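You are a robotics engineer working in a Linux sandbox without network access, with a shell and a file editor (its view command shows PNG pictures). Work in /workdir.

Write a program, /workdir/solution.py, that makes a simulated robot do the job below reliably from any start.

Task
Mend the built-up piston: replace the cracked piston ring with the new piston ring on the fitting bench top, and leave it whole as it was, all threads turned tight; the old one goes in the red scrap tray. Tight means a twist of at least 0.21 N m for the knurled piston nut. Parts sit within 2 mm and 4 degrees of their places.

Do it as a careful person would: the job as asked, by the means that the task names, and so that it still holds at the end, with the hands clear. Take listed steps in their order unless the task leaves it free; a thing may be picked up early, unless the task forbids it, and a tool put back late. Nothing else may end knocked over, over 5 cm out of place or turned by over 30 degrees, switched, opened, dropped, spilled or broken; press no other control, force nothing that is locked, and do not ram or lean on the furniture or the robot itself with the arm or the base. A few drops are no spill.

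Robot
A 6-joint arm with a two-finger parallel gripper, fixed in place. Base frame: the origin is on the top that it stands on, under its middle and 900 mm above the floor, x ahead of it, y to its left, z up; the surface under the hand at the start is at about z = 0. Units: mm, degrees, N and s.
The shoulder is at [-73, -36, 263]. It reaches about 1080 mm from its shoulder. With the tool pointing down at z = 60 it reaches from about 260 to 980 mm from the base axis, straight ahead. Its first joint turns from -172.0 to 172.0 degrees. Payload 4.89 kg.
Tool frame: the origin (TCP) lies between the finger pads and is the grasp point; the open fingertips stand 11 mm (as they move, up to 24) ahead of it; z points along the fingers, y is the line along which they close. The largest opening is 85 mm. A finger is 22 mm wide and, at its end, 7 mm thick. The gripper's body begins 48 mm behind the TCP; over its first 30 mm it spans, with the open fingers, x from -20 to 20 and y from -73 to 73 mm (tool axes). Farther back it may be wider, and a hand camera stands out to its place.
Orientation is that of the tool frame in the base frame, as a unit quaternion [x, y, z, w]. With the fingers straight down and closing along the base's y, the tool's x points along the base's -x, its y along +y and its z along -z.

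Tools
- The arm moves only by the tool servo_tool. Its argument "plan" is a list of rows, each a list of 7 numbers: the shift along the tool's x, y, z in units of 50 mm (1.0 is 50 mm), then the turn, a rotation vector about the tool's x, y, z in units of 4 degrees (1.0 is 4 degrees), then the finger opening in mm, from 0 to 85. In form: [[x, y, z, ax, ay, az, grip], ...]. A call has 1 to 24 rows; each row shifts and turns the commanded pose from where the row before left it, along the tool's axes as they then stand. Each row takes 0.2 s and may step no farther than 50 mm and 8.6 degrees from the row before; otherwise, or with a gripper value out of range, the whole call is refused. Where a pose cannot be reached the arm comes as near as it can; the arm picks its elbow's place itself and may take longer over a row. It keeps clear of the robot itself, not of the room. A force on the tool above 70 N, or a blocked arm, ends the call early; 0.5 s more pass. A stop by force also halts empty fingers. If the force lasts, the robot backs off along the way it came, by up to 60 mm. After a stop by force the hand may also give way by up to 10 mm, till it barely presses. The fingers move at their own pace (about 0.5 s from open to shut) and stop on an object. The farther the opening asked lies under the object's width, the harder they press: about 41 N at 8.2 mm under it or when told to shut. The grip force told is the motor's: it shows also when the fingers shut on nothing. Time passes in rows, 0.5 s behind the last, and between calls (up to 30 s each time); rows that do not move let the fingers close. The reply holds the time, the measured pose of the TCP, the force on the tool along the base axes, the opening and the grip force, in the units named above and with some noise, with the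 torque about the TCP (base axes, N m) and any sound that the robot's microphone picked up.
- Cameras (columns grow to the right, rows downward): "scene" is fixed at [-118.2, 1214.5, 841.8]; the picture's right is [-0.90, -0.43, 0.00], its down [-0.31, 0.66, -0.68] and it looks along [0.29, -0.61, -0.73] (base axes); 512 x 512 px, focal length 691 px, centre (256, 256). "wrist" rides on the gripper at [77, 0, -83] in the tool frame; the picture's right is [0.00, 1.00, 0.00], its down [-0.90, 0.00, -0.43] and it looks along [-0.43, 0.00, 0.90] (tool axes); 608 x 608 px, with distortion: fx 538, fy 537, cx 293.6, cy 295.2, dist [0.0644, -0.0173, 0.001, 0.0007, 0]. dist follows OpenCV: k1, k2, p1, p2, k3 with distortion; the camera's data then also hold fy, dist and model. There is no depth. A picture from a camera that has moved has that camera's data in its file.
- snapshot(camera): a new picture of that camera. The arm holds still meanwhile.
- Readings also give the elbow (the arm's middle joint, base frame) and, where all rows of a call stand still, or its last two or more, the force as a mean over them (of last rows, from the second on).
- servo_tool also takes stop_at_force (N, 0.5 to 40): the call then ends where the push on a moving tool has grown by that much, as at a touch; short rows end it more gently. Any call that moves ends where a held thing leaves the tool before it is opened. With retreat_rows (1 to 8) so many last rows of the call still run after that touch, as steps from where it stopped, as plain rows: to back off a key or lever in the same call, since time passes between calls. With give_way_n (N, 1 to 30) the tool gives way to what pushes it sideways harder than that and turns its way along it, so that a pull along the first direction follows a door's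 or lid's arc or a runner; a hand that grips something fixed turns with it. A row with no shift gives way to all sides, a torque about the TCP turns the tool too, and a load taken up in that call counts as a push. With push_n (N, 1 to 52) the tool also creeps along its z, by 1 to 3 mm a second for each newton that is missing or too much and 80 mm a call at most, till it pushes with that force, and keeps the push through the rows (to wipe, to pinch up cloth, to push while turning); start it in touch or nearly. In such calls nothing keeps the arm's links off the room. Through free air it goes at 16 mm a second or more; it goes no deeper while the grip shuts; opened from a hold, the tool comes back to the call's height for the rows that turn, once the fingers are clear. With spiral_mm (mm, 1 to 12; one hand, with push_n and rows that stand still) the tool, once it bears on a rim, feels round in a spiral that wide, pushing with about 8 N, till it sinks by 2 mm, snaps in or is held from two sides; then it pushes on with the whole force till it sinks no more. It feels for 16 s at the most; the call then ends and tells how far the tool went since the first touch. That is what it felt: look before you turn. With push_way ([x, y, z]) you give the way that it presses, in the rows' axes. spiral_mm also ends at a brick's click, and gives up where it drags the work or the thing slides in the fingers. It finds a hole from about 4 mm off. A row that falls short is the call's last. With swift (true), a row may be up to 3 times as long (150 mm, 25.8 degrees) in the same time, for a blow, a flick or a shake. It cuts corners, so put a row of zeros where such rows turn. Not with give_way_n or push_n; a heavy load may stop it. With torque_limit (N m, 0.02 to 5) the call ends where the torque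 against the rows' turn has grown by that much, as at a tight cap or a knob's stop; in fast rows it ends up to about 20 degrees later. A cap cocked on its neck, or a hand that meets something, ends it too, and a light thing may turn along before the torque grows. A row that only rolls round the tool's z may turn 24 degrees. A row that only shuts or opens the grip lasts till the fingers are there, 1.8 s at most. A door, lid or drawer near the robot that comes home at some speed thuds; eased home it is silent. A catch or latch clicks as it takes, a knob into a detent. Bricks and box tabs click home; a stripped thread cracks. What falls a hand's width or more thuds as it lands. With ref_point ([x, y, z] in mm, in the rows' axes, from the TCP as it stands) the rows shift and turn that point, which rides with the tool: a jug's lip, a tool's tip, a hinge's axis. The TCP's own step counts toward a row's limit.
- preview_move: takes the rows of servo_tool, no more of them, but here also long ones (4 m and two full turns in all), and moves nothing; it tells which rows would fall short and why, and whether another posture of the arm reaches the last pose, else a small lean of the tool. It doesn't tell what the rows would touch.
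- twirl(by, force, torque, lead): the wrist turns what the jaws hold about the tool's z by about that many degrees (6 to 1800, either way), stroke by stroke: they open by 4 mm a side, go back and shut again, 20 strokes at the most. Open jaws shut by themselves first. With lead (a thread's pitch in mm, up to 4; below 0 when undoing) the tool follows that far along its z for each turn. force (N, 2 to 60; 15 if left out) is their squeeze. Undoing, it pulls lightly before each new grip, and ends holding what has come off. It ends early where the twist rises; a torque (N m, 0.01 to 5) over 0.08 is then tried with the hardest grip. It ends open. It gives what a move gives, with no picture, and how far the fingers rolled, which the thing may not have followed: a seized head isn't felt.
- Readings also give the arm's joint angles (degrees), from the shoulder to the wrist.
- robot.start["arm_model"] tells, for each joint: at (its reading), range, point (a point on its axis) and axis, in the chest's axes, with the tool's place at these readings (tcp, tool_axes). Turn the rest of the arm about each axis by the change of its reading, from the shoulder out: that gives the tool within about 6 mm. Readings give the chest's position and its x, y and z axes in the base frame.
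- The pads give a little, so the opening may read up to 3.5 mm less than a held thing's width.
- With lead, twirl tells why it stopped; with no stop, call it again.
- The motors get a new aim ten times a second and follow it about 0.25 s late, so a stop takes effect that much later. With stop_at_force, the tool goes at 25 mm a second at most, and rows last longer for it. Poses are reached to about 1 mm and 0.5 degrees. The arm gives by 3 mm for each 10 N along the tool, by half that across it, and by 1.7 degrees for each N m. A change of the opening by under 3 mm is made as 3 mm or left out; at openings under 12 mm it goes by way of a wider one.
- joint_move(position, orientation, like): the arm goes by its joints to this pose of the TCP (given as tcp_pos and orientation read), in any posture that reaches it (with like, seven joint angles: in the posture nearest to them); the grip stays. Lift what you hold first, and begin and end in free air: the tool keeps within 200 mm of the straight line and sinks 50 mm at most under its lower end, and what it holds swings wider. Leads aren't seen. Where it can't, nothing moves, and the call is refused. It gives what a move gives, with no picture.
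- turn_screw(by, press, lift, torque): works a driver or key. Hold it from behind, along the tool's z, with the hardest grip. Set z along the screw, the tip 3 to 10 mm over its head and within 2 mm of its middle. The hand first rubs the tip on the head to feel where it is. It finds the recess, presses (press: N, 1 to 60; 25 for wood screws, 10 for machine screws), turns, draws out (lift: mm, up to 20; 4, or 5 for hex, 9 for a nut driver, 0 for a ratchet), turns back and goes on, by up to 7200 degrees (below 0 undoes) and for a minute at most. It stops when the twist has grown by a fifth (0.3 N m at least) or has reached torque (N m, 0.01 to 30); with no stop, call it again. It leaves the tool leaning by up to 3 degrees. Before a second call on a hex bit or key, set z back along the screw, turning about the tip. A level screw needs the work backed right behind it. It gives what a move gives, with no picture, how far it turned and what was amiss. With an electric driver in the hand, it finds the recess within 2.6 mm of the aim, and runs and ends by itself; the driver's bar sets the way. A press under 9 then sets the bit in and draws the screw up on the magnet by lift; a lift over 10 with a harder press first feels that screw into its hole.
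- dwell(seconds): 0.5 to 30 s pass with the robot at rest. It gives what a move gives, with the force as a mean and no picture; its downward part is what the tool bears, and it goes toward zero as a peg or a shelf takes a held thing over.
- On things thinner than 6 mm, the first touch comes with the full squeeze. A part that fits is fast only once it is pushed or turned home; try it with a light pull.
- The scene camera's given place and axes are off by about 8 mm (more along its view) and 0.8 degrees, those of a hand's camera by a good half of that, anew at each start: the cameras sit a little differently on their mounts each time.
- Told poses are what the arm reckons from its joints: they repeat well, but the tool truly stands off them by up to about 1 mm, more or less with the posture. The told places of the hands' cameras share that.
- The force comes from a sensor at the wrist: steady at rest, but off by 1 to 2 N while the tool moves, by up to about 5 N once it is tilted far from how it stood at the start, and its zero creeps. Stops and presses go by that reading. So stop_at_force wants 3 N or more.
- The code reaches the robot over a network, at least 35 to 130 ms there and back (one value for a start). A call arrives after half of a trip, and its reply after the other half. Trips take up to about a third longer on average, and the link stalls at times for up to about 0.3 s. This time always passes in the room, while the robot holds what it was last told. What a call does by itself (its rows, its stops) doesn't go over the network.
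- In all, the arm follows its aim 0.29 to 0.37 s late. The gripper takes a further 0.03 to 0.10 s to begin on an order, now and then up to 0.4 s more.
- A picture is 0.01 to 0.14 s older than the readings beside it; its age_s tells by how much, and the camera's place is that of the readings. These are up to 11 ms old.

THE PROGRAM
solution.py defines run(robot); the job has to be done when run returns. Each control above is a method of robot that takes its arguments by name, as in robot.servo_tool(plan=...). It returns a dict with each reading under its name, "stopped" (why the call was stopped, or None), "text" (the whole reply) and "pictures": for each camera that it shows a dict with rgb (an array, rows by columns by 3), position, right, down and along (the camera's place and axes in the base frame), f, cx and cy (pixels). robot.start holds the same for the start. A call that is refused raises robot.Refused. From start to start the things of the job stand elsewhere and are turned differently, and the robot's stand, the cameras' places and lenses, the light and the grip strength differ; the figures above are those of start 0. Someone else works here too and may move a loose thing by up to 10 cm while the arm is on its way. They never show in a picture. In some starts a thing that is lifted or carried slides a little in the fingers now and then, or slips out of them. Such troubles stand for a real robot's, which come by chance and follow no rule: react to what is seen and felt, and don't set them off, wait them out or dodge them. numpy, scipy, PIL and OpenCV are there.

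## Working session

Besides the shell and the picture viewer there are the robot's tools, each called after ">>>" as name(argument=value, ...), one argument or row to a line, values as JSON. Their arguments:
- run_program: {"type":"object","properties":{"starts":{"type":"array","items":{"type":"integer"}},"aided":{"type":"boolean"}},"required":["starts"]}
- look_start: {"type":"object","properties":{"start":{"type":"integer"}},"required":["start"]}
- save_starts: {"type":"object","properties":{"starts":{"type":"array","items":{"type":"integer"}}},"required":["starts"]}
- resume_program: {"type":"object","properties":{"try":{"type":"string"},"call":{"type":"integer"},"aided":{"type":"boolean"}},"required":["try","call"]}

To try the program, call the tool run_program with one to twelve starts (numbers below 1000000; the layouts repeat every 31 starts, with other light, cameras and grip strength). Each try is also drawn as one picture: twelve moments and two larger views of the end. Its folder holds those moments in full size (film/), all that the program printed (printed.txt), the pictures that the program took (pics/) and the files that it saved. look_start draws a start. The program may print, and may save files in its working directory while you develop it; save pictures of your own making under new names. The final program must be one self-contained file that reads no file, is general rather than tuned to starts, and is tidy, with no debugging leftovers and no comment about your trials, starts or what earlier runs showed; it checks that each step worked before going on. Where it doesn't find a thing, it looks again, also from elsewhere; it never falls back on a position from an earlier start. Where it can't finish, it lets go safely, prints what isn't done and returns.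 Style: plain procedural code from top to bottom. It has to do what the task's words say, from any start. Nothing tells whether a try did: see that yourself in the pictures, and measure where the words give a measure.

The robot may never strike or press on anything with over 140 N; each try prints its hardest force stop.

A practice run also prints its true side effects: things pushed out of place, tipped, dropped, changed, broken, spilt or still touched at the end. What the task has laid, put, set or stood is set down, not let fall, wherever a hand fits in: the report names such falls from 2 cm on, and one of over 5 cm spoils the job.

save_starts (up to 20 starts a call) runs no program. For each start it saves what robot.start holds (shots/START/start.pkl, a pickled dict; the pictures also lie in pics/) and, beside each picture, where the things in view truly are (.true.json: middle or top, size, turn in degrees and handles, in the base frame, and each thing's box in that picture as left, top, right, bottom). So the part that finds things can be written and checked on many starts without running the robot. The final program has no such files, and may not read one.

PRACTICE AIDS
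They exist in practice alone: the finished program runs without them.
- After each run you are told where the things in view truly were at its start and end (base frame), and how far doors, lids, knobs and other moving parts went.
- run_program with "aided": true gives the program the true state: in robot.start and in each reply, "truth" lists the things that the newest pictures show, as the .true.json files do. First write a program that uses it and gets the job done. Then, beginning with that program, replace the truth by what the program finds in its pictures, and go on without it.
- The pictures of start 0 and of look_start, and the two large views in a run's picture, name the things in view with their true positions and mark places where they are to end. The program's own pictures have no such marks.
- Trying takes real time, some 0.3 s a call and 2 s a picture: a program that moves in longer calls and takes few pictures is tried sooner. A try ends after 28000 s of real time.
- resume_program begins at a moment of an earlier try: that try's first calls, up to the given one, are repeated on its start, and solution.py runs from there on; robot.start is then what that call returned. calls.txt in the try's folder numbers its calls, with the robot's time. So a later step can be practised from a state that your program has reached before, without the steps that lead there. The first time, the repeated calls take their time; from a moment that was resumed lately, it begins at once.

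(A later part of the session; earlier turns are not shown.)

View /workdir/v/s1.png

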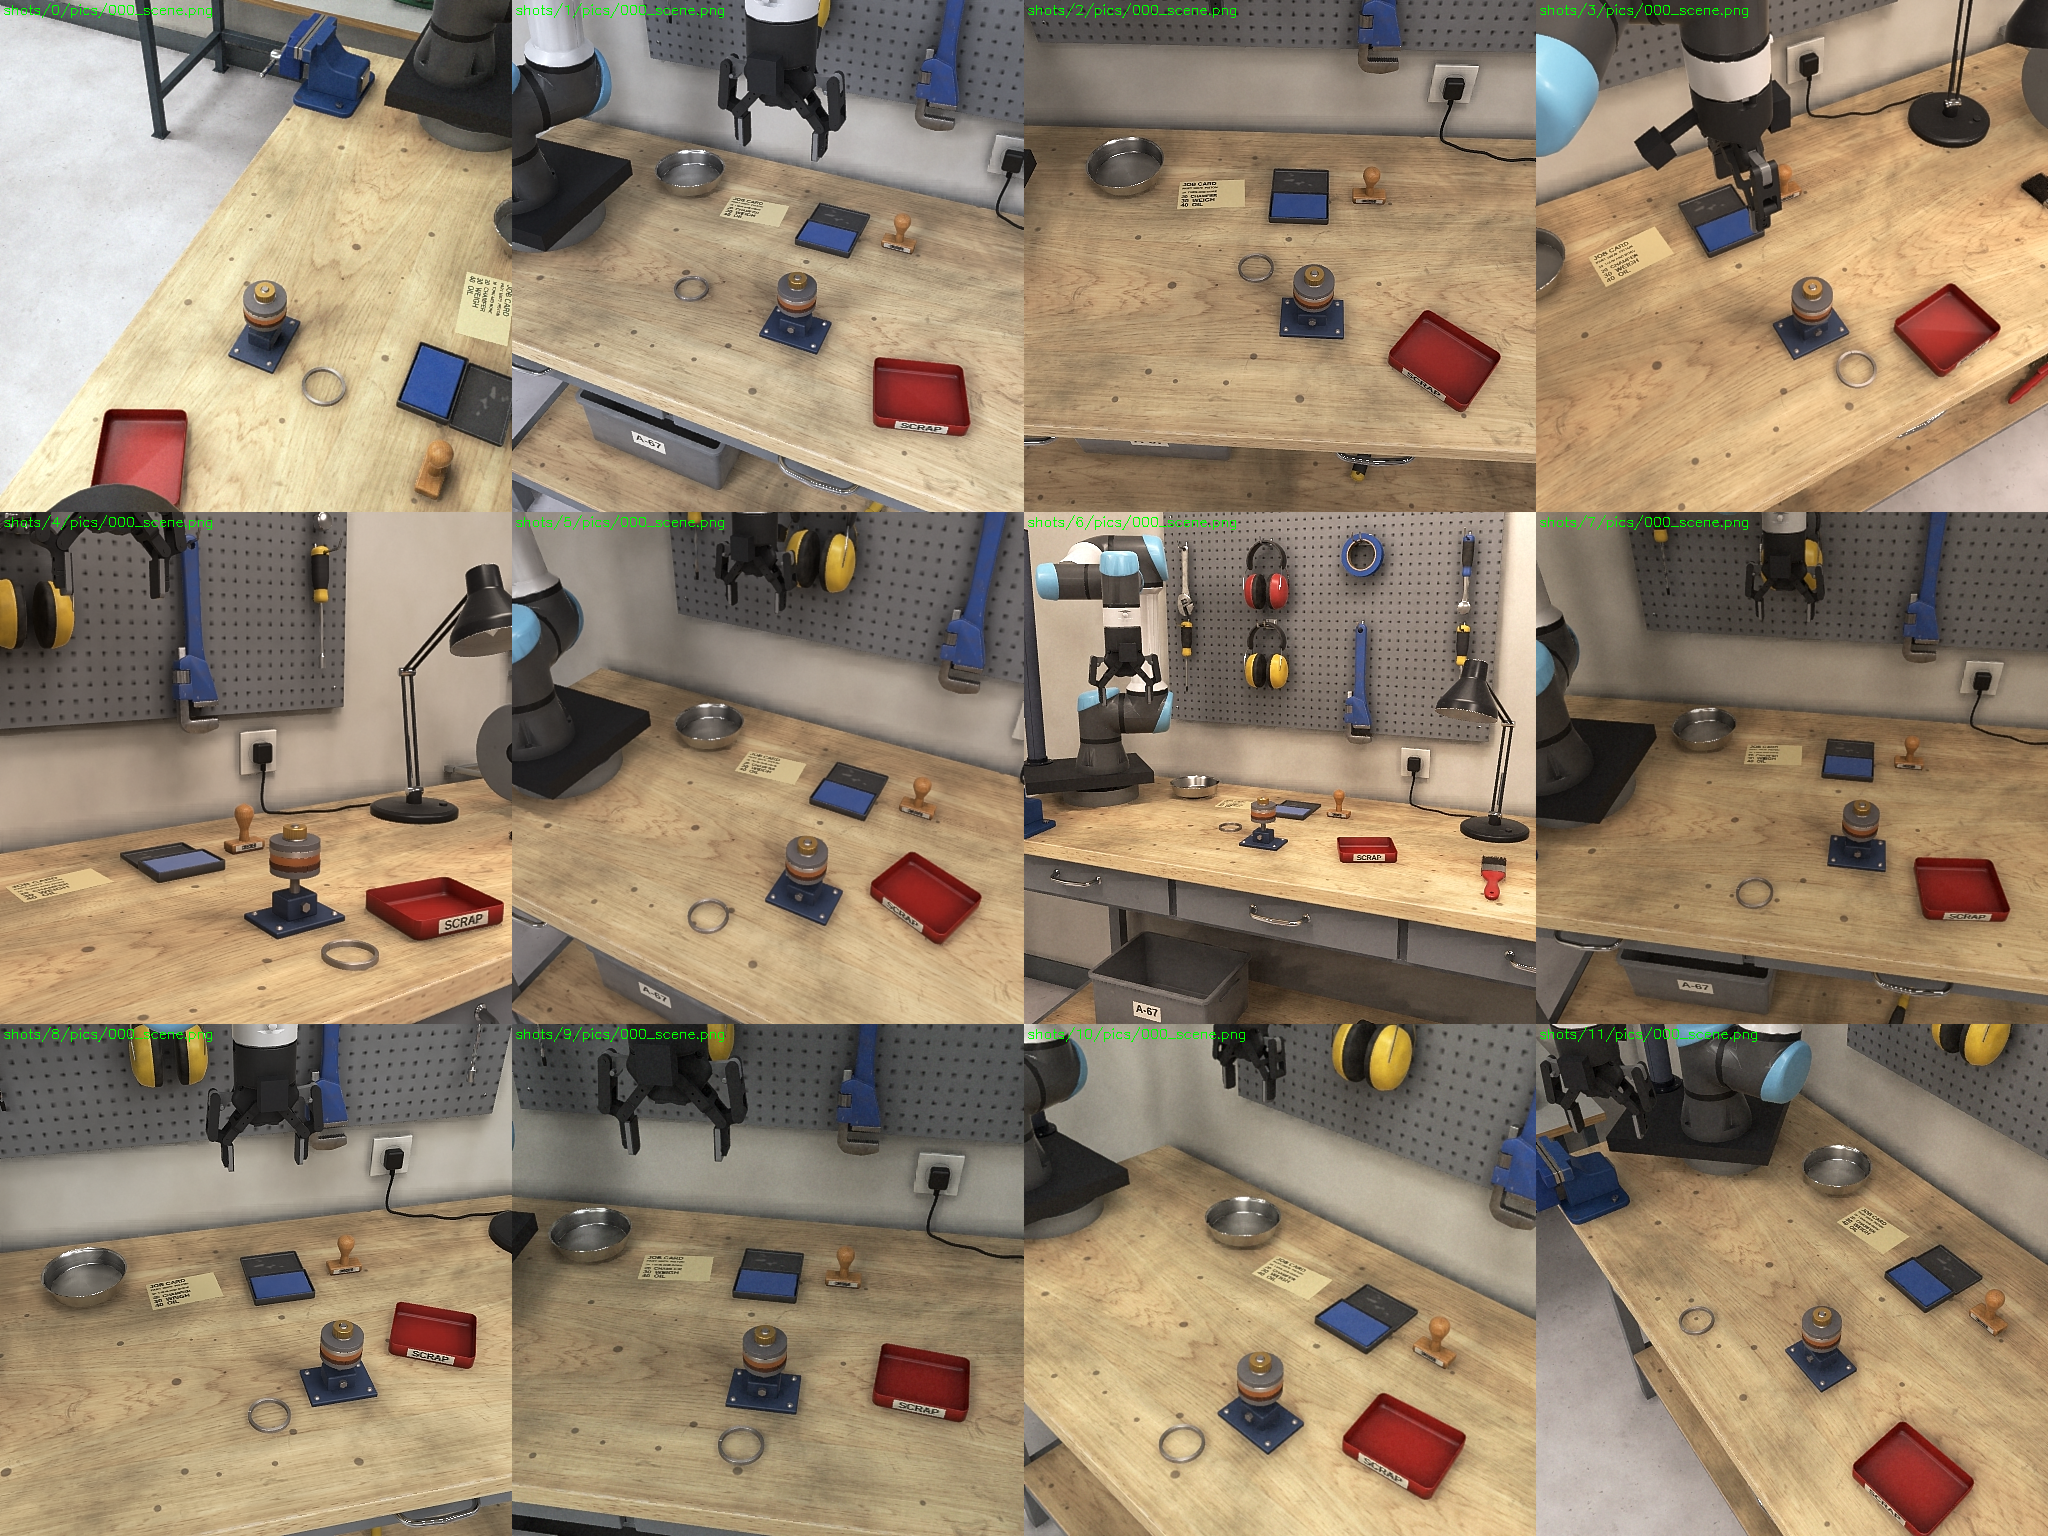

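View /workdir/v/s2.png

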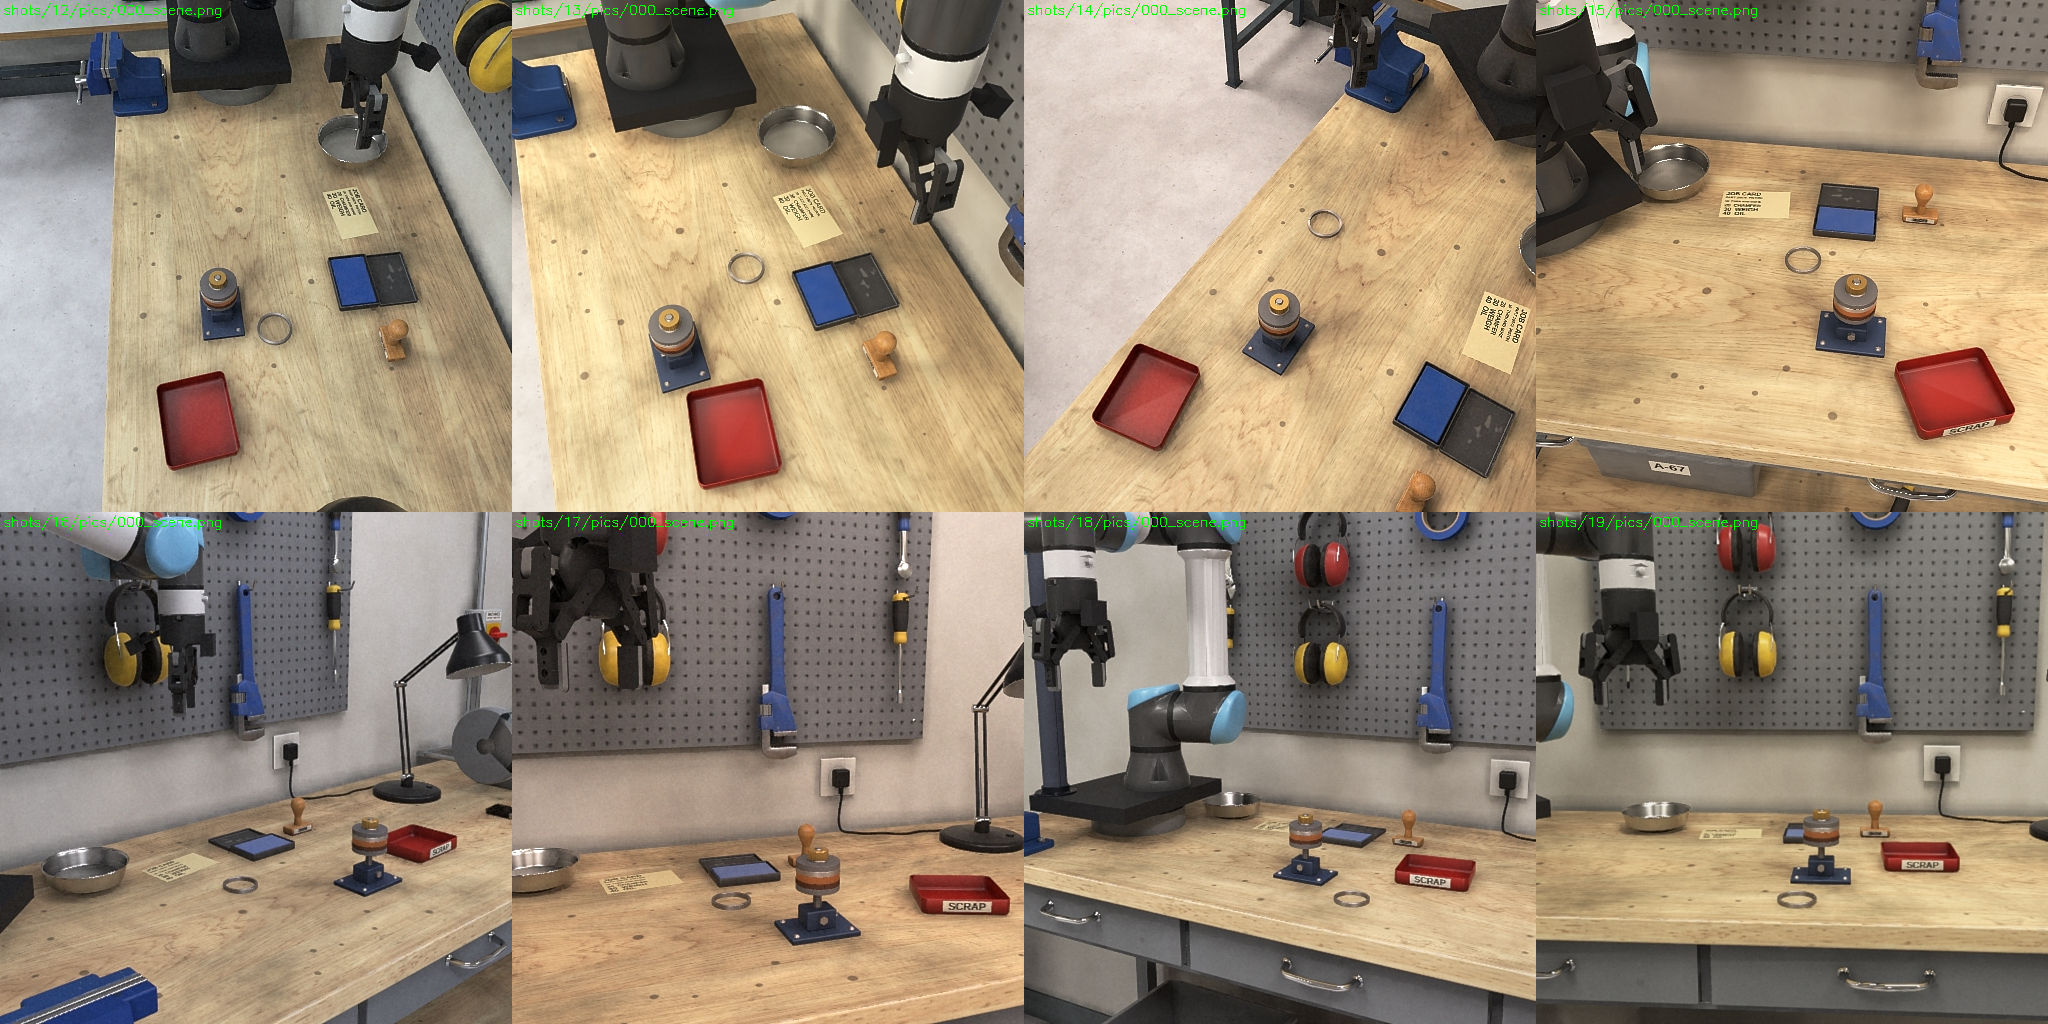

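View /workdir/v/w1.png

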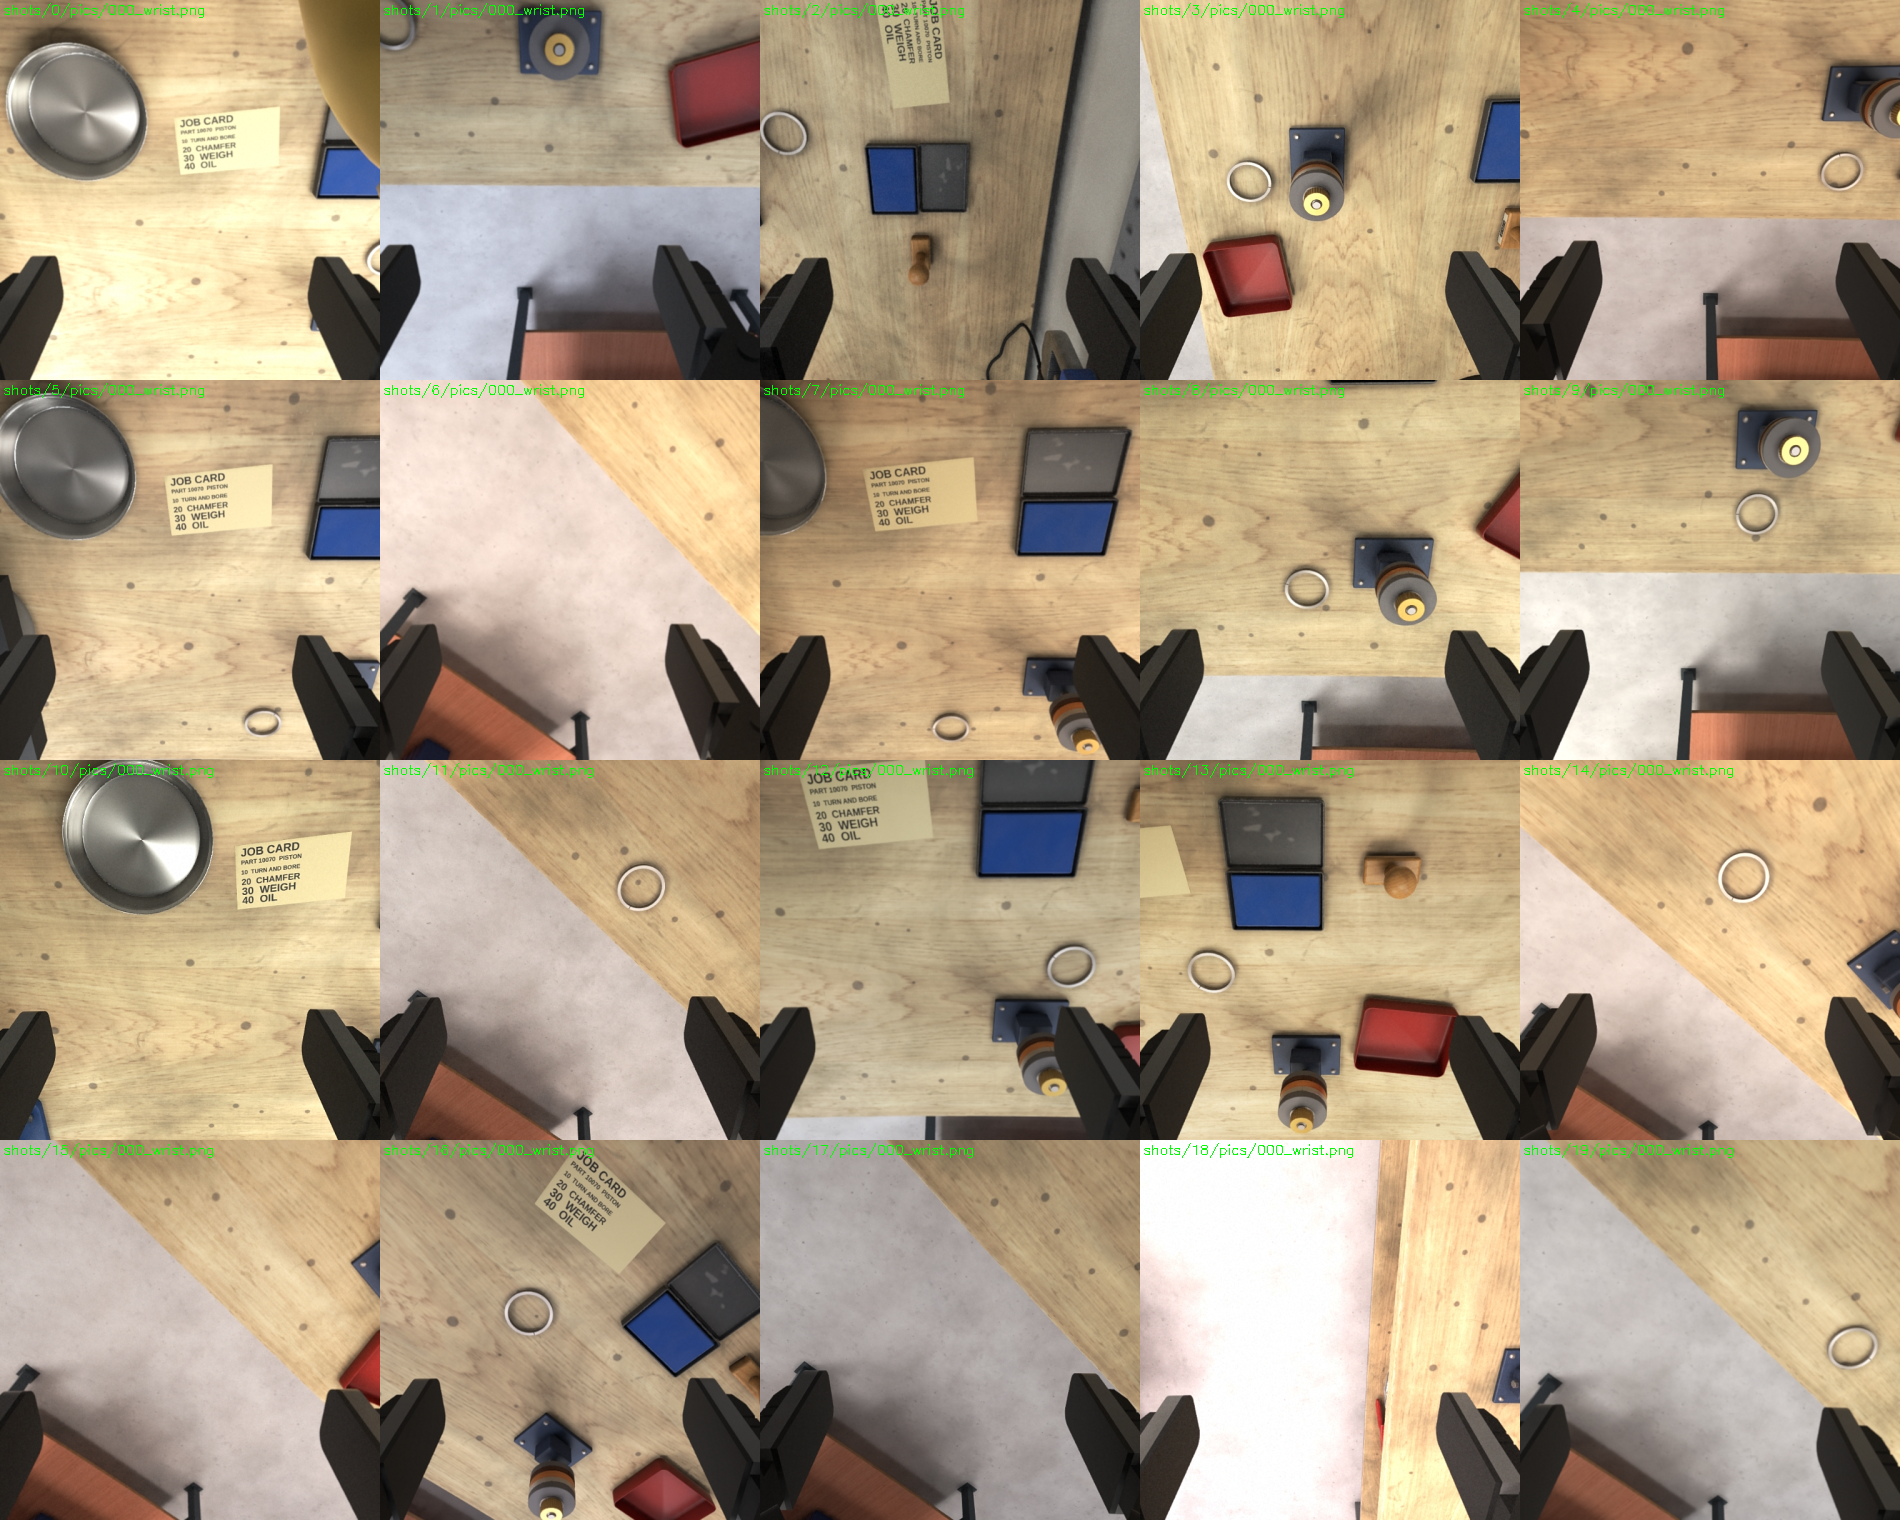

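```bash
cd /workdir; python3 - <<'E'
import json,pickle,numpy as np
names=set()
for s in range(20):
    d=pickle.load(open(f'shots/{s}/start.pkl','rb'))
    th={}
    for c in ('scene','wrist'):
        for t in json.load(open(f'shots/{s}/pics/000_{c}.true.json'))['things']:
            if 'size' not in t: print('   nosize',t); continue
            th[(t['name'],tuple(t.get('centre',t.get('top'))))]=t
            names.add(t['name'])
    T=list(th.values())
    nut=[t for t in T if 'nut' in t['name']][0]
    c=np.array(nut['centre']); a=np.radians(nut['yaw'])
    R=np.array([[np.cos(a),np.sin(a)],[-np.sin(a),np.cos(a)]])
    st=sorted([(t['centre'][2],t['name'][:7],t['size'][0],t['size'][2]) for t in T if 'centre' in t and np.hypot(*(np.array(t['centre'])-c)[:2])<3])
    ring=[t for t in T if t['name']=='piston ring' and t['centre'][2]<10][0]
    tray=[t for t in T if t['name']=='scrap tray'][0]
    w=d['pictures']['wrist']
    print(s,'tcp',d['tcp_pos'],'nut',c[:2],nut['yaw'],'ring',(R@(np.array(ring['centre'])-c)[:2]).round(),'tray',(R@(np.array(tray['top'])-c)[:2]).round(),int(np.hypot(*tray['top'][:2])),[ (x[1][:3],x[0]) for x in st], w['f'], np.round(w['position']-np.array(d['tcp_pos']),1))
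print(names)
E
python3 - <<'E'
import cv2,json,numpy as np
ims=[]
for s,c in [(4,'scene'),(17,'scene'),(3,'wrist'),(8,'wrist')]:
    im=cv2.imread(f'/workdir/shots/{s}/pics/000_{c}.png')
    t=[t for t in json.load(open(f'/workdir/shots/{s}/pics/000_{c}.true.json'))['things'] if 'spacer' in t['name']][0]
    b=t['box'];x,y=(b[0]+b[2])//2,(b[1]+b[3])//2
    r=60 if c=='scene' else 80
    ims.append(cv2.resize(im[y-r:y+r,x-r:x+r],(600,600),interpolation=cv2.INTER_CUBIC))
cv2.imwrite('/workdir/v/a.png',np.vstack([np.hstack(ims[:2]),np.hstack(ims[2:])]))
E
```

```text
0 tcp [-190.1, 415.6, 325.4] nut [144. 670.] 90.0 ring [ 38. 108.] tray [244. -60.] 936 [('cra', 74.0), ('bro', 82.0), ('pis', 90.0), ('pis', 99.0), ('knu', 110.0)] 538.0 [-75.9  -0.4  84. ]
1 tcp [150.7, 562.7, 373.7] nut [ 94. 570.] 90.0 ring [-204.   20.] tray [214. -60.] 798 [('cra', 74.0), ('bro', 82.0), ('pis', 90.0), ('pis', 99.0), ('knu', 110.0)] 538.0 [-77.3  -0.8  84.1]
2 tcp [517.0, 173.6, 371.1] nut [ 670. -144.] 0.0 ring [-98.  99.] tray [195. -70.] 891 [('cra', 74.0), ('bro', 82.0), ('pis', 90.0), ('pis', 99.0), ('knu', 110.0)] 538.0 [-77.3   0.7  83.7]
3 tcp [527.9, -137.7, 344.5] nut [ 620. -144.] 0.0 ring [ 25. -94.] tray [ 182. -105.] 839 [('cra', 74.0), ('bro', 82.0), ('pis', 90.0), ('pis', 99.0), ('knu', 110.0)] 538.0 [-76.4   0.5  83.8]
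4 tcp [132.6, 412.5, 383.6] nut [144. 621.] 90.0 ring [  -9. -113.] tray [146. -83.] 799 [('cra', 73.0), ('bro', 82.0), ('pis', 90.0), ('pis', 99.0), ('knu', 110.0)] 538.0 [-77.1  -1.3  84. ]
5 tcp [-214.4, 322.9, 324.1] nut [ 94. 570.] 90.0 ring [-110.  -99.] tray [163.  78.] 733 [('cra', 74.0), ('bro', 82.0), ('pis', 90.0), ('pis', 99.0), ('knu', 110.0)] 538.0 [-77.4  -0.9  83.8]Traceback (most recent call last):
  File "<stdin>", line 17, in <module>
IndexError: list index out of range
```

View /workdir/v/a.png

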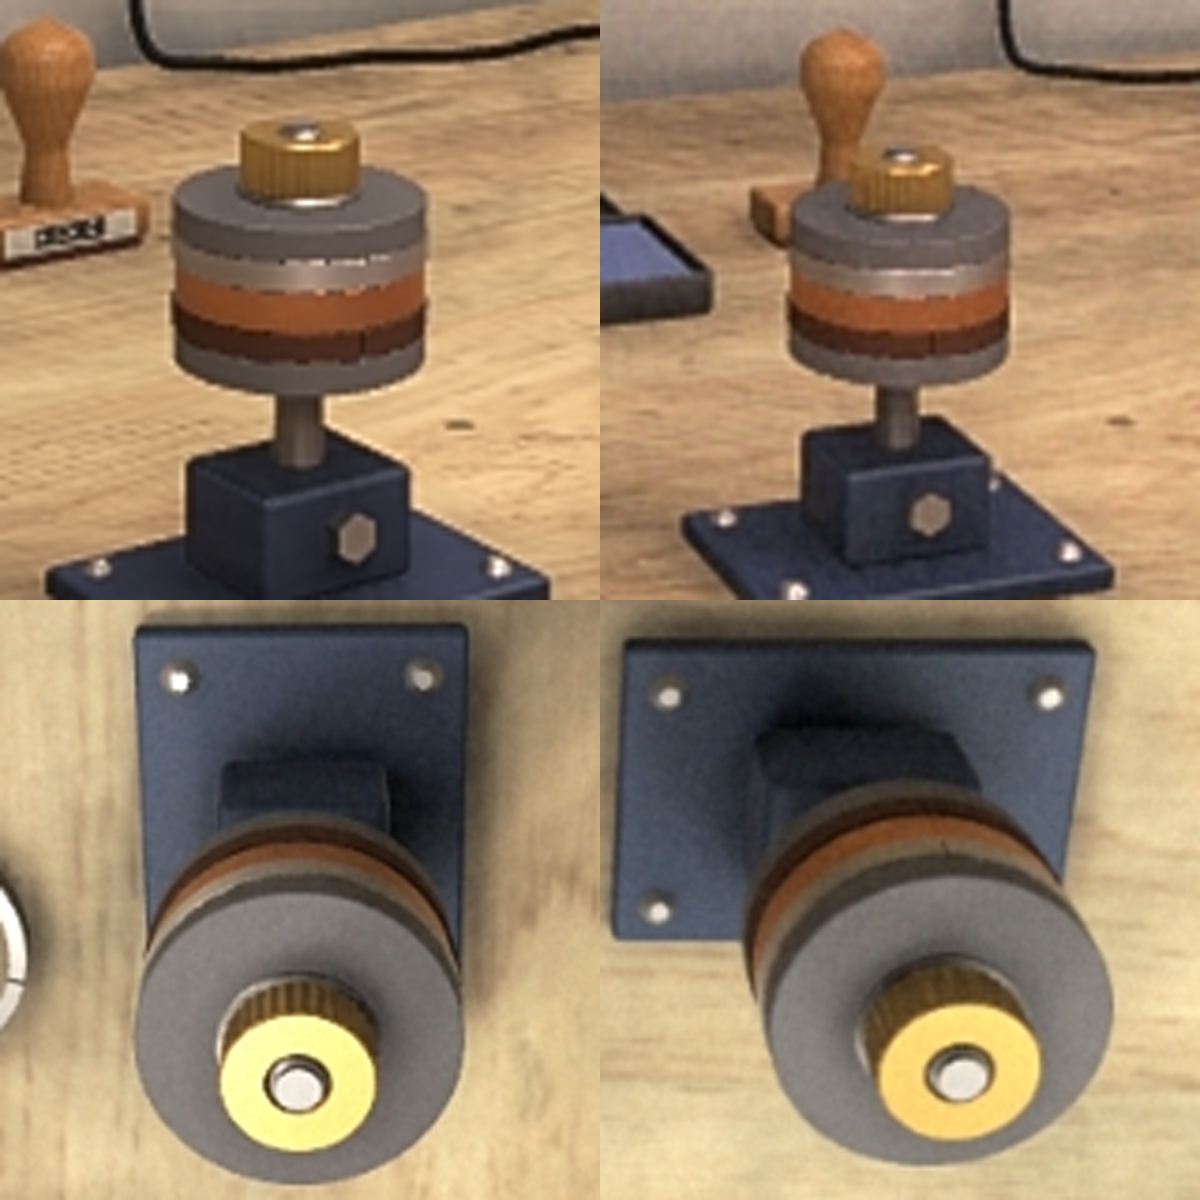

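```bash
cd /workdir; python3 - <<'E'
import json,pickle,numpy as np
names=set()
for s in range(20):
    d=pickle.load(open(f'shots/{s}/start.pkl','rb'))
    th={}
    for c in ('scene','wrist'):
        for t in json.load(open(f'shots/{s}/pics/000_{c}.true.json'))['things']:
            if 'size' not in t: print('   nosize',t); continue
            th[(t['name'],tuple(t.get('centre',t.get('top'))))]=t
            names.add(t['name'])
    T=list(th.values())
    nut=[t for t in T if 'nut' in t['name']][0]
    c=np.array(nut['centre']); a=np.radians(nut['yaw'])
    R=np.array([[np.cos(a),np.sin(a)],[-np.sin(a),np.cos(a)]])
    st=sorted([(t['centre'][2],t['name'][:7],t['size'][0],t['size'][2]) for t in T if 'centre' in t and np.hypot(*(np.array(t['centre'])-c)[:2])<3])
    ring=[t for t in T if t['name']=='piston ring' and t['centre'][2]<10][0]
    tray=([t for t in T if t['name']=='scrap tray']+[{'top':[0,0,0]}])[0]
    w=d['pictures']['wrist']
    print(s,'tcp',d['tcp_pos'],'nut',c[:2],nut['yaw'],'ring',(R@(np.array(ring['centre'])-c)[:2]).round(),'tray',(R@(np.array(tray['top'])-c)[:2]).round(),int(np.hypot(*tray['top'][:2])),''.join(x[1][0] for x in st), w['f'], np.round(w['position']-np.array(d['tcp_pos']),1), 'base',(R@(-c[:2])).round(), d['joint angles'][-1])
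print(names)
E
```

```text
0 tcp [-190.1, 415.6, 325.4] nut [144. 670.] 90.0 ring [ 38. 108.] tray [244. -60.] 936 cbppk 538.0 [-75.9  -0.4  84. ] base [-670.  144.] 104.9
1 tcp [150.7, 562.7, 373.7] nut [ 94. 570.] 90.0 ring [-204.   20.] tray [214. -60.] 798 cbppk 538.0 [-77.3  -0.8  84.1] base [-570.   94.] 67.2
2 tcp [517.0, 173.6, 371.1] nut [ 670. -144.] 0.0 ring [-98.  99.] tray [195. -70.] 891 cbppk 538.0 [-77.3   0.7  83.7] base [-670.  144.] 4.9
3 tcp [527.9, -137.7, 344.5] nut [ 620. -144.] 0.0 ring [ 25. -94.] tray [ 182. -105.] 839 cbppk 538.0 [-76.4   0.5  83.8] base [-620.  144.] -32.3
4 tcp [132.6, 412.5, 383.6] nut [144. 621.] 90.0 ring [  -9. -113.] tray [146. -83.] 799 cbppk 538.0 [-77.1  -1.3  84. ] base [-621.  144.] 61.3
5 tcp [-214.4, 322.9, 324.1] nut [ 94. 570.] 90.0 ring [-110.  -99.] tray [163.  78.] 733 cbppk 538.0 [-77.4  -0.9  83.8] base [-570.   94.] 111.9
6 tcp [597.5, -13.3, 373.7] nut [574. 303.] 45.0 ring [-129.   76.] tray [-620.  192.] 0 cbppk 538.0 [-77.7   0.3  83.7] base [-620.  192.] -16.0
7 tcp [-209.5, 396.2, 315.6] nut [ 94. 570.] 90.0 ring [-162. -111.] tray [166. -63.] 752 cbppk 538.0 [-77.3  -0.4  83.7] base [-570.   94.] 107.7
8 tcp [-17.1, 582.5, 327.6] nut [ 94. 670.] 90.0 ring [-113.  -39.] tray [179.  63.] 849 cbppk 538.0 [-76.6   1.   83.9] base [-670.   94.] 84.4
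9 tcp [181.4, 477.6, 394.5] nut [144. 570.] 90.0 ring [ -16. -100.] tray [223.  44.] 799 cbppk 538.0 [-76.2  -0.6  84.1] base [-570.  144.] 60.0
10 tcp [-206.0, 392.0, 312.3] nut [ 94. 720.] 90.0 ring [ -44. -103.] tray [170.  96.] 890 cbppk 538.0 [-75.8   0.5  83.9] base [-720.   94.] 107.6
   nosize {'name': 'vice jaw', 'centre': [260.0, -288.0, 70.0], 'moves': 'slides', 'axis': [0.71, -0.71, 0.0], 'now': 0.0, 'shut_open': [0.0, 80.0], 'box': [0, 120, 82, 188]}
   nosize {'name': 'vice jaw', 'centre': [260.0, -288.0, 70.0], 'moves': 'slides', 'axis': [0.71, -0.71, 0.0], 'now': 0.0, 'shut_open': [0.0, 80.0]}
11 tcp [474.0, -17.3, 343.3] nut [574. 303.] 45.0 ring [-191. -123.] tray [238. -24.] 884 cbppk 538.0 [-75.6   0.1  84. ] base [-620.  192.] -21.4
12 tcp [-132.6, 543.3, 303.6] nut [ 94. 670.] 90.0 ring [44. 88.] tray [188. -54.] 870 cbppk 538.0 [-78.   -0.5  83.6] base [-670.   94.] 96.0
13 tcp [-145.8, 598.8, 305.8] nut [144. 570.] 90.0 ring [-122.  143.] tray [139.  43.] 716 cbppk 538.0 [-77.2  -1.2  83.8] base [-570.  144.] 96.7
14 tcp [459.3, 159.7, 314.8] nut [611. 407.] 45.0 ring [-234.  -56.] tray [ 185. -107.] 938 cbppk 538.0 [-78.   -0.3  84. ] base [-720.  144.] 3.7
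15 tcp [474.2, -22.8, 385.1] nut [539. 267.] 45.0 ring [-93. 145.] tray [141. -88.] 764 cbppk 538.0 [-77.1  -1.   83.3] base [-570.  192.] -22.1
16 tcp [330.2, 385.7, 307.7] nut [646. 372.] 45.0 ring [-175.  136.] tray [200.  49.] 931 cbppk 538.0 [-76.2  -0.6  83.9] base [-720.  194.] 38.6
17 tcp [586.0, 8.0, 352.0] nut [645. 373.] 45.0 ring [-82. 139.] tray [-720.  192.] 0 cbppk 538.0 [-76.8  -1.2  83.9] base [-720.  192.] -14.1
18 tcp [289.3, -458.2, 371.3] nut [ 520. -144.] 0.0 ring [123. -72.] tray [-520.  144.] 0 cbppk 538.0 [-77.6  -0.6  83.8] base [-520.  144.] -78.6
19 tcp [535.3, 109.8, 311.4] nut [611. 407.] 45.0 ring [ -33. -116.] tray [-720.  144.] 0 cbppk 538.0 [-76.7   0.7  83.5] base [-720.  144.] -2.9
{'job card', 'knurled piston nut', 'piston follower', 'piston ring', 'red scrap tray', 'scrap tray', 'cracked piston ring', 'flat screwdriver', 'ear defenders', 'bronze spacer ring', 'pipe wrench', 'ink pad', 'steel parts dish', 'rubber stamp'}
```

```bash
cd /workdir; cat > head.py <<'E'
import numpy as np, cv2, pickle
from scipy.spatial.transform import Rotation as Rot
S={}
def down(yaw):
    a=np.radians(yaw); c,s=np.cos(a),np.sin(a)
    return np.array([[-c,-s,0],[-s,c,0],[0,0,-1.]])
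def pose(r): return np.array(r['tcp_pos'],float), Rot.from_quat(r['orientation']).as_matrix()
def show(tag,r):
    print(tag,'t',r['t'],'p',r['tcp_pos'],'q',r['orientation'],'F',r['contact_force'],'T',r['wrist_torque'],'w',r['gripper_width'],r['gripper_force'],'j7',r['joint angles'][-1],'stop',r['stopped'],'pics',list(r.get('pictures',{})))
def rows_to(p0,R0,p1,R1,grip,step=40,turn=8):
    rv=Rot.from_matrix(R0.T@R1).as_rotvec()
    n=max(1,int(np.ceil(max(np.linalg.norm(p1-p0)/step,np.degrees(np.linalg.norm(rv))/turn))))
    out=[];R=R0
    for i in range(n):
        out.append(list(R.T@(p1-p0)/n/50)+list(np.degrees(rv)/n/4)+[grip])
        R=R@Rot.from_rotvec(rv/n).as_matrix()
    return [[float(x) for x in r] for r in out]
def go(robot,p,yaw,grip,step=40,tag='go',**kw):
    p0,R0=pose(S['r'])
    R1=down(yaw) if np.isscalar(yaw) else yaw
    rows=rows_to(p0,R0,np.array(p,float),R1,grip,step)
    for i in range(0,len(rows),24):
        S['r']=robot.servo_tool(plan=rows[i:i+24],**kw)
    show(tag+str(np.round(p,1)),S['r'])
    return S['r']
def snap(robot,name,cam='wrist'):
    r=robot.snapshot(camera=cam)
    pickle.dump(r,open(name+'.pkl','wb'))
    return r
def truth(r):
    for t in r.get('truth',[]):
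        if any(k in t['name'] for k in('piston','spacer')): print('    ',{k:v for k,v in t.items() if k!='box'})
E
cat head.py > solution.py; cat >> solution.py <<'E'
def run(robot):
    S['r']=r=robot.start
    print(r['truth'])
    nut=[t for t in r['truth'] if 'nut' in t['name']][0]
    c=np.array(nut['centre'][:2])
    yaw=np.degrees(np.arctan2(c[1],c[0]))-10
    r=go(robot,[*c,300],0,85); print(r['text'])
    r=go(robot,[*c,300],yaw,85); r=snap(robot,'a300'); print(r['text'], r.keys())
    r=go(robot,[*c,300],yaw,85)
    for k,dy in enumerate((0,90,-90)):
        r=go(robot,[*c,170],yaw+dy,85); r=go(robot,[*c,170],yaw+dy,85); snap(robot,'b%d'%k)
    go(robot,[*c,170],yaw,45)
    go(robot,[*c,130],yaw,45,step=20)
    r=go(robot,[*c,130],yaw,45,step=20); snap(robot,'c')
    r=go(robot,[*c,130],yaw,20,step=20); snap(robot,'d')
    r=robot.twirl(by=-360,force=30,lead=-1.5,torque=1.0); S['r']=r; print(r['text'])
    r=snap(robot,'e'); truth(r)
    r=robot.twirl(by=-720,force=20,lead=-1.5); S['r']=r; print(r['text'])
    r=snap(robot,'f'); truth(r)
E
```

```text
(no output)
```

>>> run_program(
  starts=[0],
  aided=true,
)

```text
start 0: the program ran to its end; ended at 129 s after 23 calls; force stops 0; side effects: none; picture: runs/003_start0/film.png
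truly, at the start (base frame, mm): piston ring middle [36.0, 708.0, 4.0], turned 40.0 degrees; bronze spacer ring middle [144.0, 670.0, 82.0], turned 90.0 degrees; piston ring middle [144.0, 670.0, 90.0], turned 90.0 degrees; piston follower middle [144.0, 670.0, 99.0], turned 90.0 degrees; knurled piston nut middle [144.0, 670.0, 110.0], turned 90.0 degrees; cracked piston ring middle [144.0, 670.0, 74.0], turned 90.0 degrees; scrap tray top [204.0, 914.0, 4.0], turned 115.0 degrees; ear defenders middle [-296.0, 490.0, 418.0], turned -90.0 degrees; steel parts dish middle [-176.0, 300.0, 21.0], turned 90.0 degrees; job card middle [-136.0, 470.0, 0.0], turned 96.0 degrees; ink pad middle [-136.0, 640.0, 8.0], turned 90.0 degrees
truly, at the end (base frame, mm): piston ring middle [36.0, 708.0, 4.0], turned 40.0 degrees; bronze spacer ring middle [144.0, 670.0, 82.0], turned 90.0 degrees; piston ring middle [144.0, 670.0, 91.0], turned 90.0 degrees; piston follower middle [144.0, 670.0, 99.0], turned 90.0 degrees; knurled piston nut middle [144.0, 670.0, 115.0], turned 92.0 degrees; cracked piston ring middle [144.0, 670.0, 74.0], turned 90.0 degrees; scrap tray top [204.0, 914.0, 4.0], turned 115.0 degrees; red scrap tray middle [204.0, 914.0, 13.0], turned 115.0 degrees; ink pad middle [-136.0, 640.0, 8.0], turned 90.0 degrees; rubber stamp middle [-136.0, 770.0, 39.0], turned 90.0 degrees; job card middle [-136.0, 470.0, 0.0], turned 96.0 degrees
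ean force: [-0.15, -0.01, -0.52]
wrist_torque: [0.01, -0.04, 0.0]
gripper_width: 41.6
gripper_force: 0.0
joint angles: [71.3, 35.5, 0.0, 91.5, 127.4, 89.6, 3.2]
elbow: [132.0, 235.8, 609.0]
chest position: [-0.1, -0.1, 262.9]
chest axes: [[1.0, 0.0, 0.0], [0.0, 1.0, 0.0], [0.0, 0.0, 1.0]]
fingers rolled: -360.0
strokes: 4
     {'name': 'piston ring', 'centre': [36.0, 708.0, 4.0], 'size': [61.0, 61.0, 7.0], 'yaw': 40.0, 'tilt': 0, 'foot_top_z': [0.0, 7.0]}
     {'name': 'bronze spacer ring', 'centre': [144.0, 670.0, 82.0], 'size': [59.0, 59.0, 10.0], 'yaw': 90.0, 'tilt': 0, 'foot_top_z': [77.0, 87.0]}
     {'name': 'piston ring', 'centre': [144.0, 670.0, 91.0], 'size': [61.0, 61.0, 7.0], 'yaw': 90.0, 'tilt': 0, 'foot_top_z': [87.0, 94.0]}
     {'name': 'piston follower', 'centre': [144.0, 670.0, 99.0], 'size': [60.0, 60.0, 10.0], 'yaw': 90.0, 'tilt': 0, 'foot_top_z': [94.0, 104.0]}
     {'name': 'knurled piston nut', 'centre': [144.0, 670.0, 112.0], 'size': [28.0, 27.0, 13.0], 'yaw': 90.0, 'tilt': 0, 'foot_top_z': [105.0, 118.0]}
     {'name': 'cracked piston ring', 'centre': [144.0, 670.0, 74.0], 'size': [61.0, 61.0, 7.0], 'yaw': 90.0, 'tilt': 0, 'foot_top_z': [70.0, 77.0]}
t: 128.5
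tcp_pos: [143.3, 669.5, 135.3]
orientation: [-0.561, 0.828, 0.004, -0.002]
contact_force: [0.3, -0.1, 0.3]
mean force: [0.43, -0.01, 0.14]
wrist_torque: [0.01, 0.03, 0.0]
gripper_width: 41.6
gripper_force: 0.0
joint angles: [71.3, 35.2, 0.0, 91.3, 126.7, 89.5, 3.1]
elbow: [132.1, 235.0, 610.0]
chest position: [-0.1, -0.1, 262.9]
chest axes: [[1.0, 0.0, 0.0], [0.0, 1.0, 0.0], [0.0, 0.0, 1.0]]
fingers rolled: -720.0
strokes: 6
     {'name': 'piston ring', 'centre': [36.0, 708.0, 4.0], 'size': [61.0, 61.0, 7.0], 'yaw': 40.0, 'tilt': 0, 'foot_top_z': [0.0, 7.0]}
     {'name': 'bronze spacer ring', 'centre': [144.0, 670.0, 82.0], 'size': [59.0, 59.0, 10.0], 'yaw': 90.0, 'tilt': 0, 'foot_top_z': [77.0, 87.0]}
     {'name': 'piston ring', 'centre': [144.0, 670.0, 91.0], 'size': [61.0, 61.0, 7.0], 'yaw': 90.0, 'tilt': 0, 'foot_top_z': [87.0, 94.0]}
     {'name': 'piston follower', 'centre': [144.0, 670.0, 99.0], 'size': [60.0, 60.0, 10.0], 'yaw': 90.0, 'tilt': 0, 'foot_top_z': [94.0, 104.0]}
     {'name': 'knurled piston nut', 'centre': [144.0, 670.0, 115.0], 'size': [28.0, 27.0, 13.0], 'yaw': 92.0, 'tilt': 0, 'foot_top_z': [108.0, 121.0]}
     {'name': 'cracked piston ring', 'centre': [144.0, 670.0, 74.0], 'size': [61.0, 61.0, 7.0], 'yaw': 90.0, 'tilt': 0, 'foot_top_z': [70.0, 77.0]}
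```

```bash
cd /workdir; ls runs/003_start0 runs/003_start0/pics | head -100; cat runs/003_start0/calls.txt | cut -c1-200; grep -v "^     {" runs/003_start0/printed.txt | cut -c1-330 | head -80
```

```text
runs/003_start0:
a300.pkl
b0.pkl
b1.pkl
b2.pkl
c.pkl
calls.txt
d.pkl
e.pkl
f.pkl
film
film.png
pics
printed.txt
solution.py

runs/003_start0/pics:
000_scene.json
000_scene.png
000_wrist.json
000_wrist.png
004_wrist.json
004_wrist.png
008_wrist.json
008_wrist.png
012_wrist.json
012_wrist.png
016_wrist.json
016_wrist.png
021_wrist.json
021_wrist.png
023_wrist.json
023_wrist.png
026_wrist.json
026_wrist.png
029_wrist.json
029_wrist.png
1 2.9 s servo_tool
2 5.4 s servo_tool
3 5.5 s snapshot
4 6.5 s servo_tool
5 8.0 s servo_tool
6 8.9 s servo_tool
7 9.0 s snapshot
8 12.1 s servo_tool
9 13.1 s servo_tool
10 13.2 s snapshot
11 18.5 s servo_tool
12 19.5 s servo_tool
13 19.7 s snapshot
14 22.8 s servo_tool
15 23.9 s servo_tool
16 24.9 s servo_tool
17 25.0 s snapshot
18 26.3 s servo_tool
19 26.4 s snapshot
20 63.1 s twirl
21 63.2 s snapshot
22 128.5 s twirl
23 128.6 s snapshot
[{'name': 'piston ring', 'centre': [36.0, 708.0, 4.0], 'size': [61.0, 61.0, 7.0], 'yaw': 40.0, 'tilt': 0, 'foot_top_z': [0.0, 7.0]}, {'name': 'bronze spacer ring', 'centre': [144.0, 670.0, 82.0], 'size': [59.0, 59.0, 10.0], 'yaw': 90.0, 'tilt': 0, 'foot_top_z': [77.0, 87.0]}, {'name': 'piston ring', 'centre': [144.0, 670.0, 90.0
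go[144. 670. 300.] t 2.9 p [144.5, 670.5, 300.0] q [-0.001, 1.0, 0.0, -0.001] F [0.3, -1.1, -0.3] T [0.14, 0.03, 0.0] w 85.1 0.0 j7 71.2 stop None pics []
t: 2.9
tcp_pos: [144.5, 670.5, 300.0]
orientation: [-0.001, 1.0, 0.0, -0.001]
contact_force: [0.3, -1.1, -0.3]
wrist_torque: [0.14, 0.03, 0.0]
gripper_width: 85.1
gripper_force: 0.0
joint angles: [71.4, 25.7, 0.0, 79.7, 105.4, 89.9, 71.2]
elbow: [112.0, 177.0, 646.0]
joints allow a turn about the tool's z of: [100.0, -240.0]
chest position: [-0.1, -0.1, 262.9]
chest axes: [[1.0, -0.0001, 0.0], [0.0001, 1.0, 0.0], [0.0, 0.0, 1.0]]
go[144. 670. 300.] t 5.4 p [143.5, 669.9, 299.8] q [-0.558, 0.83, 0.001, 0.0] F [-0.1, -0.5, 0.2] T [0.07, -0.02, 0.01] w 85.1 0.1 j7 3.6 stop None pics []
taken dict_keys(['stopped', 'text', 'taken', 'truth', 'pictures'])
go[144. 670. 300.] t 6.5 p [143.5, 669.9, 299.8] q [-0.557, 0.83, 0.001, 0.0] F [-0.2, -0.6, 0.1] T [0.08, -0.03, 0.01] w 85.1 0.0 j7 3.7 stop None pics []
go[144. 670. 170.] t 8.0 p [144.4, 669.7, 170.6] q [-0.557, 0.831, -0.003, 0.0] F [0.3, -0.1, 0.5] T [0.01, 0.03, 0.02] w 85.1 0.1 j7 3.7 stop None pics []
go[144. 670. 170.] t 8.9 p [144.4, 669.3, 169.8] q [-0.561, 0.828, 0.001, 0.0] F [0.3, -0.4, 0.5] T [0.06, 0.04, 0.01] w 85.1 0.1 j7 3.1 stop None pics []
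go[144. 670. 170.] t 12.1 p [143.9, 670.6, 170.0] q [0.982, -0.191, -0.001, 0.001] F [0.2, -0.5, -0.5] T [0.07, 0.03, 0.0] w 85.1 0.1 j7 -86.6 stop None pics []
go[144. 670. 170.] t 13.1 p [144.0, 670.6, 170.1] q [0.981, -0.192, -0.001, 0.0] F [0.3, -0.6, -0.3] T [0.09, 0.04, 0.0] w 85.1 0.0 j7 -86.5 stop None pics []
go[144. 670. 170.] t 18.5 p [143.9, 670.1, 170.1] q [0.194, 0.981, 0.0, 0.002] F [0.4, 0.3, 0.1] T [-0.04, 0.05, 0.0] w 85.1 0.1 j7 93.9 stop None pics []
go[144. 670. 170.] t 19.5 p [144.0, 670.0, 169.9] q [0.193, 0.981, 0.0, 0.002] F [0.5, 0.1, 0.0] T [-0.02, 0.07, 0.01] w 85.1 0.1 j7 93.8 stop None pics []
go[144. 670. 170.] t 22.8 p [144.0, 669.9, 169.8] q [-0.558, 0.83, 0.0, 0.0] F [0.0, -0.8, 0.2] T [0.12, -0.01, 0.01] w 45.1 0.1 j7 3.5 stop None pics []
go[144. 670. 130.] t 23.9 p [144.0, 669.8, 130.3] q [-0.558, 0.83, 0.0, -0.001] F [-0.5, -0.5, 0.1] T [0.07, -0.07, 0.01] w 45.1 0.2 j7 3.6 stop None pics []
go[144. 670. 130.] t 24.9 p [144.0, 669.8, 130.2] q [-0.558, 0.83, 0.0, 0.0] F [-0.7, -0.4, -0.1] T [0.05, -0.1, 0.02] w 45.1 0.0 j7 3.6 stop None pics []
go[144. 670. 130.] t 26.3 p [143.6, 669.9, 130.6] q [-0.561, 0.828, 0.001, -0.001] F [-0.6, -1.2, 2.7] T [0.08, -0.01, 0.01] w 28.2 31.9 j7 3.1 stop None pics []
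t: 63.1
tcp_pos: [143.4, 670.1, 131.6]
orientation: [-0.56, 0.829, 0.005, 0.001]
contact_force: [-0.2, -0.1, -0.5]
mean force: [-0.15, -0.01, -0.52]
wrist_torque: [0.01, -0.04, 0.0]
gripper_width: 41.6
gripper_force: 0.0
joint angles: [71.3, 35.5, 0.0, 91.5, 127.4, 89.6, 3.2]
elbow: [132.0, 235.8, 609.0]
chest position: [-0.1, -0.1, 262.9]
chest axes: [[1.0, 0.0, 0.0], [0.0, 1.0, 0.0], [0.0, 0.0, 1.0]]
fingers rolled: -360.0
strokes: 4
t: 128.5
tcp_pos: [143.3, 669.5, 135.3]
orientation: [-0.561, 0.828, 0.004, -0.002]
contact_force: [0.3, -0.1, 0.3]
mean force: [0.43, -0.01, 0.14]
wrist_torque: [0.01, 0.03, 0.0]
gripper_width: 41.6
gripper_force: 0.0
joint angles: [71.3, 35.2, 0.0, 91.3, 126.7, 89.5, 3.1]
elbow: [132.1, 235.0, 610.0]
chest position: [-0.1, -0.1, 262.9]
chest axes: [[1.0, 0.0, 0.0], [0.0, 1.0, 0.0], [0.0, 0.0, 1.0]]
fingers rolled: -720.0
strokes: 6
```

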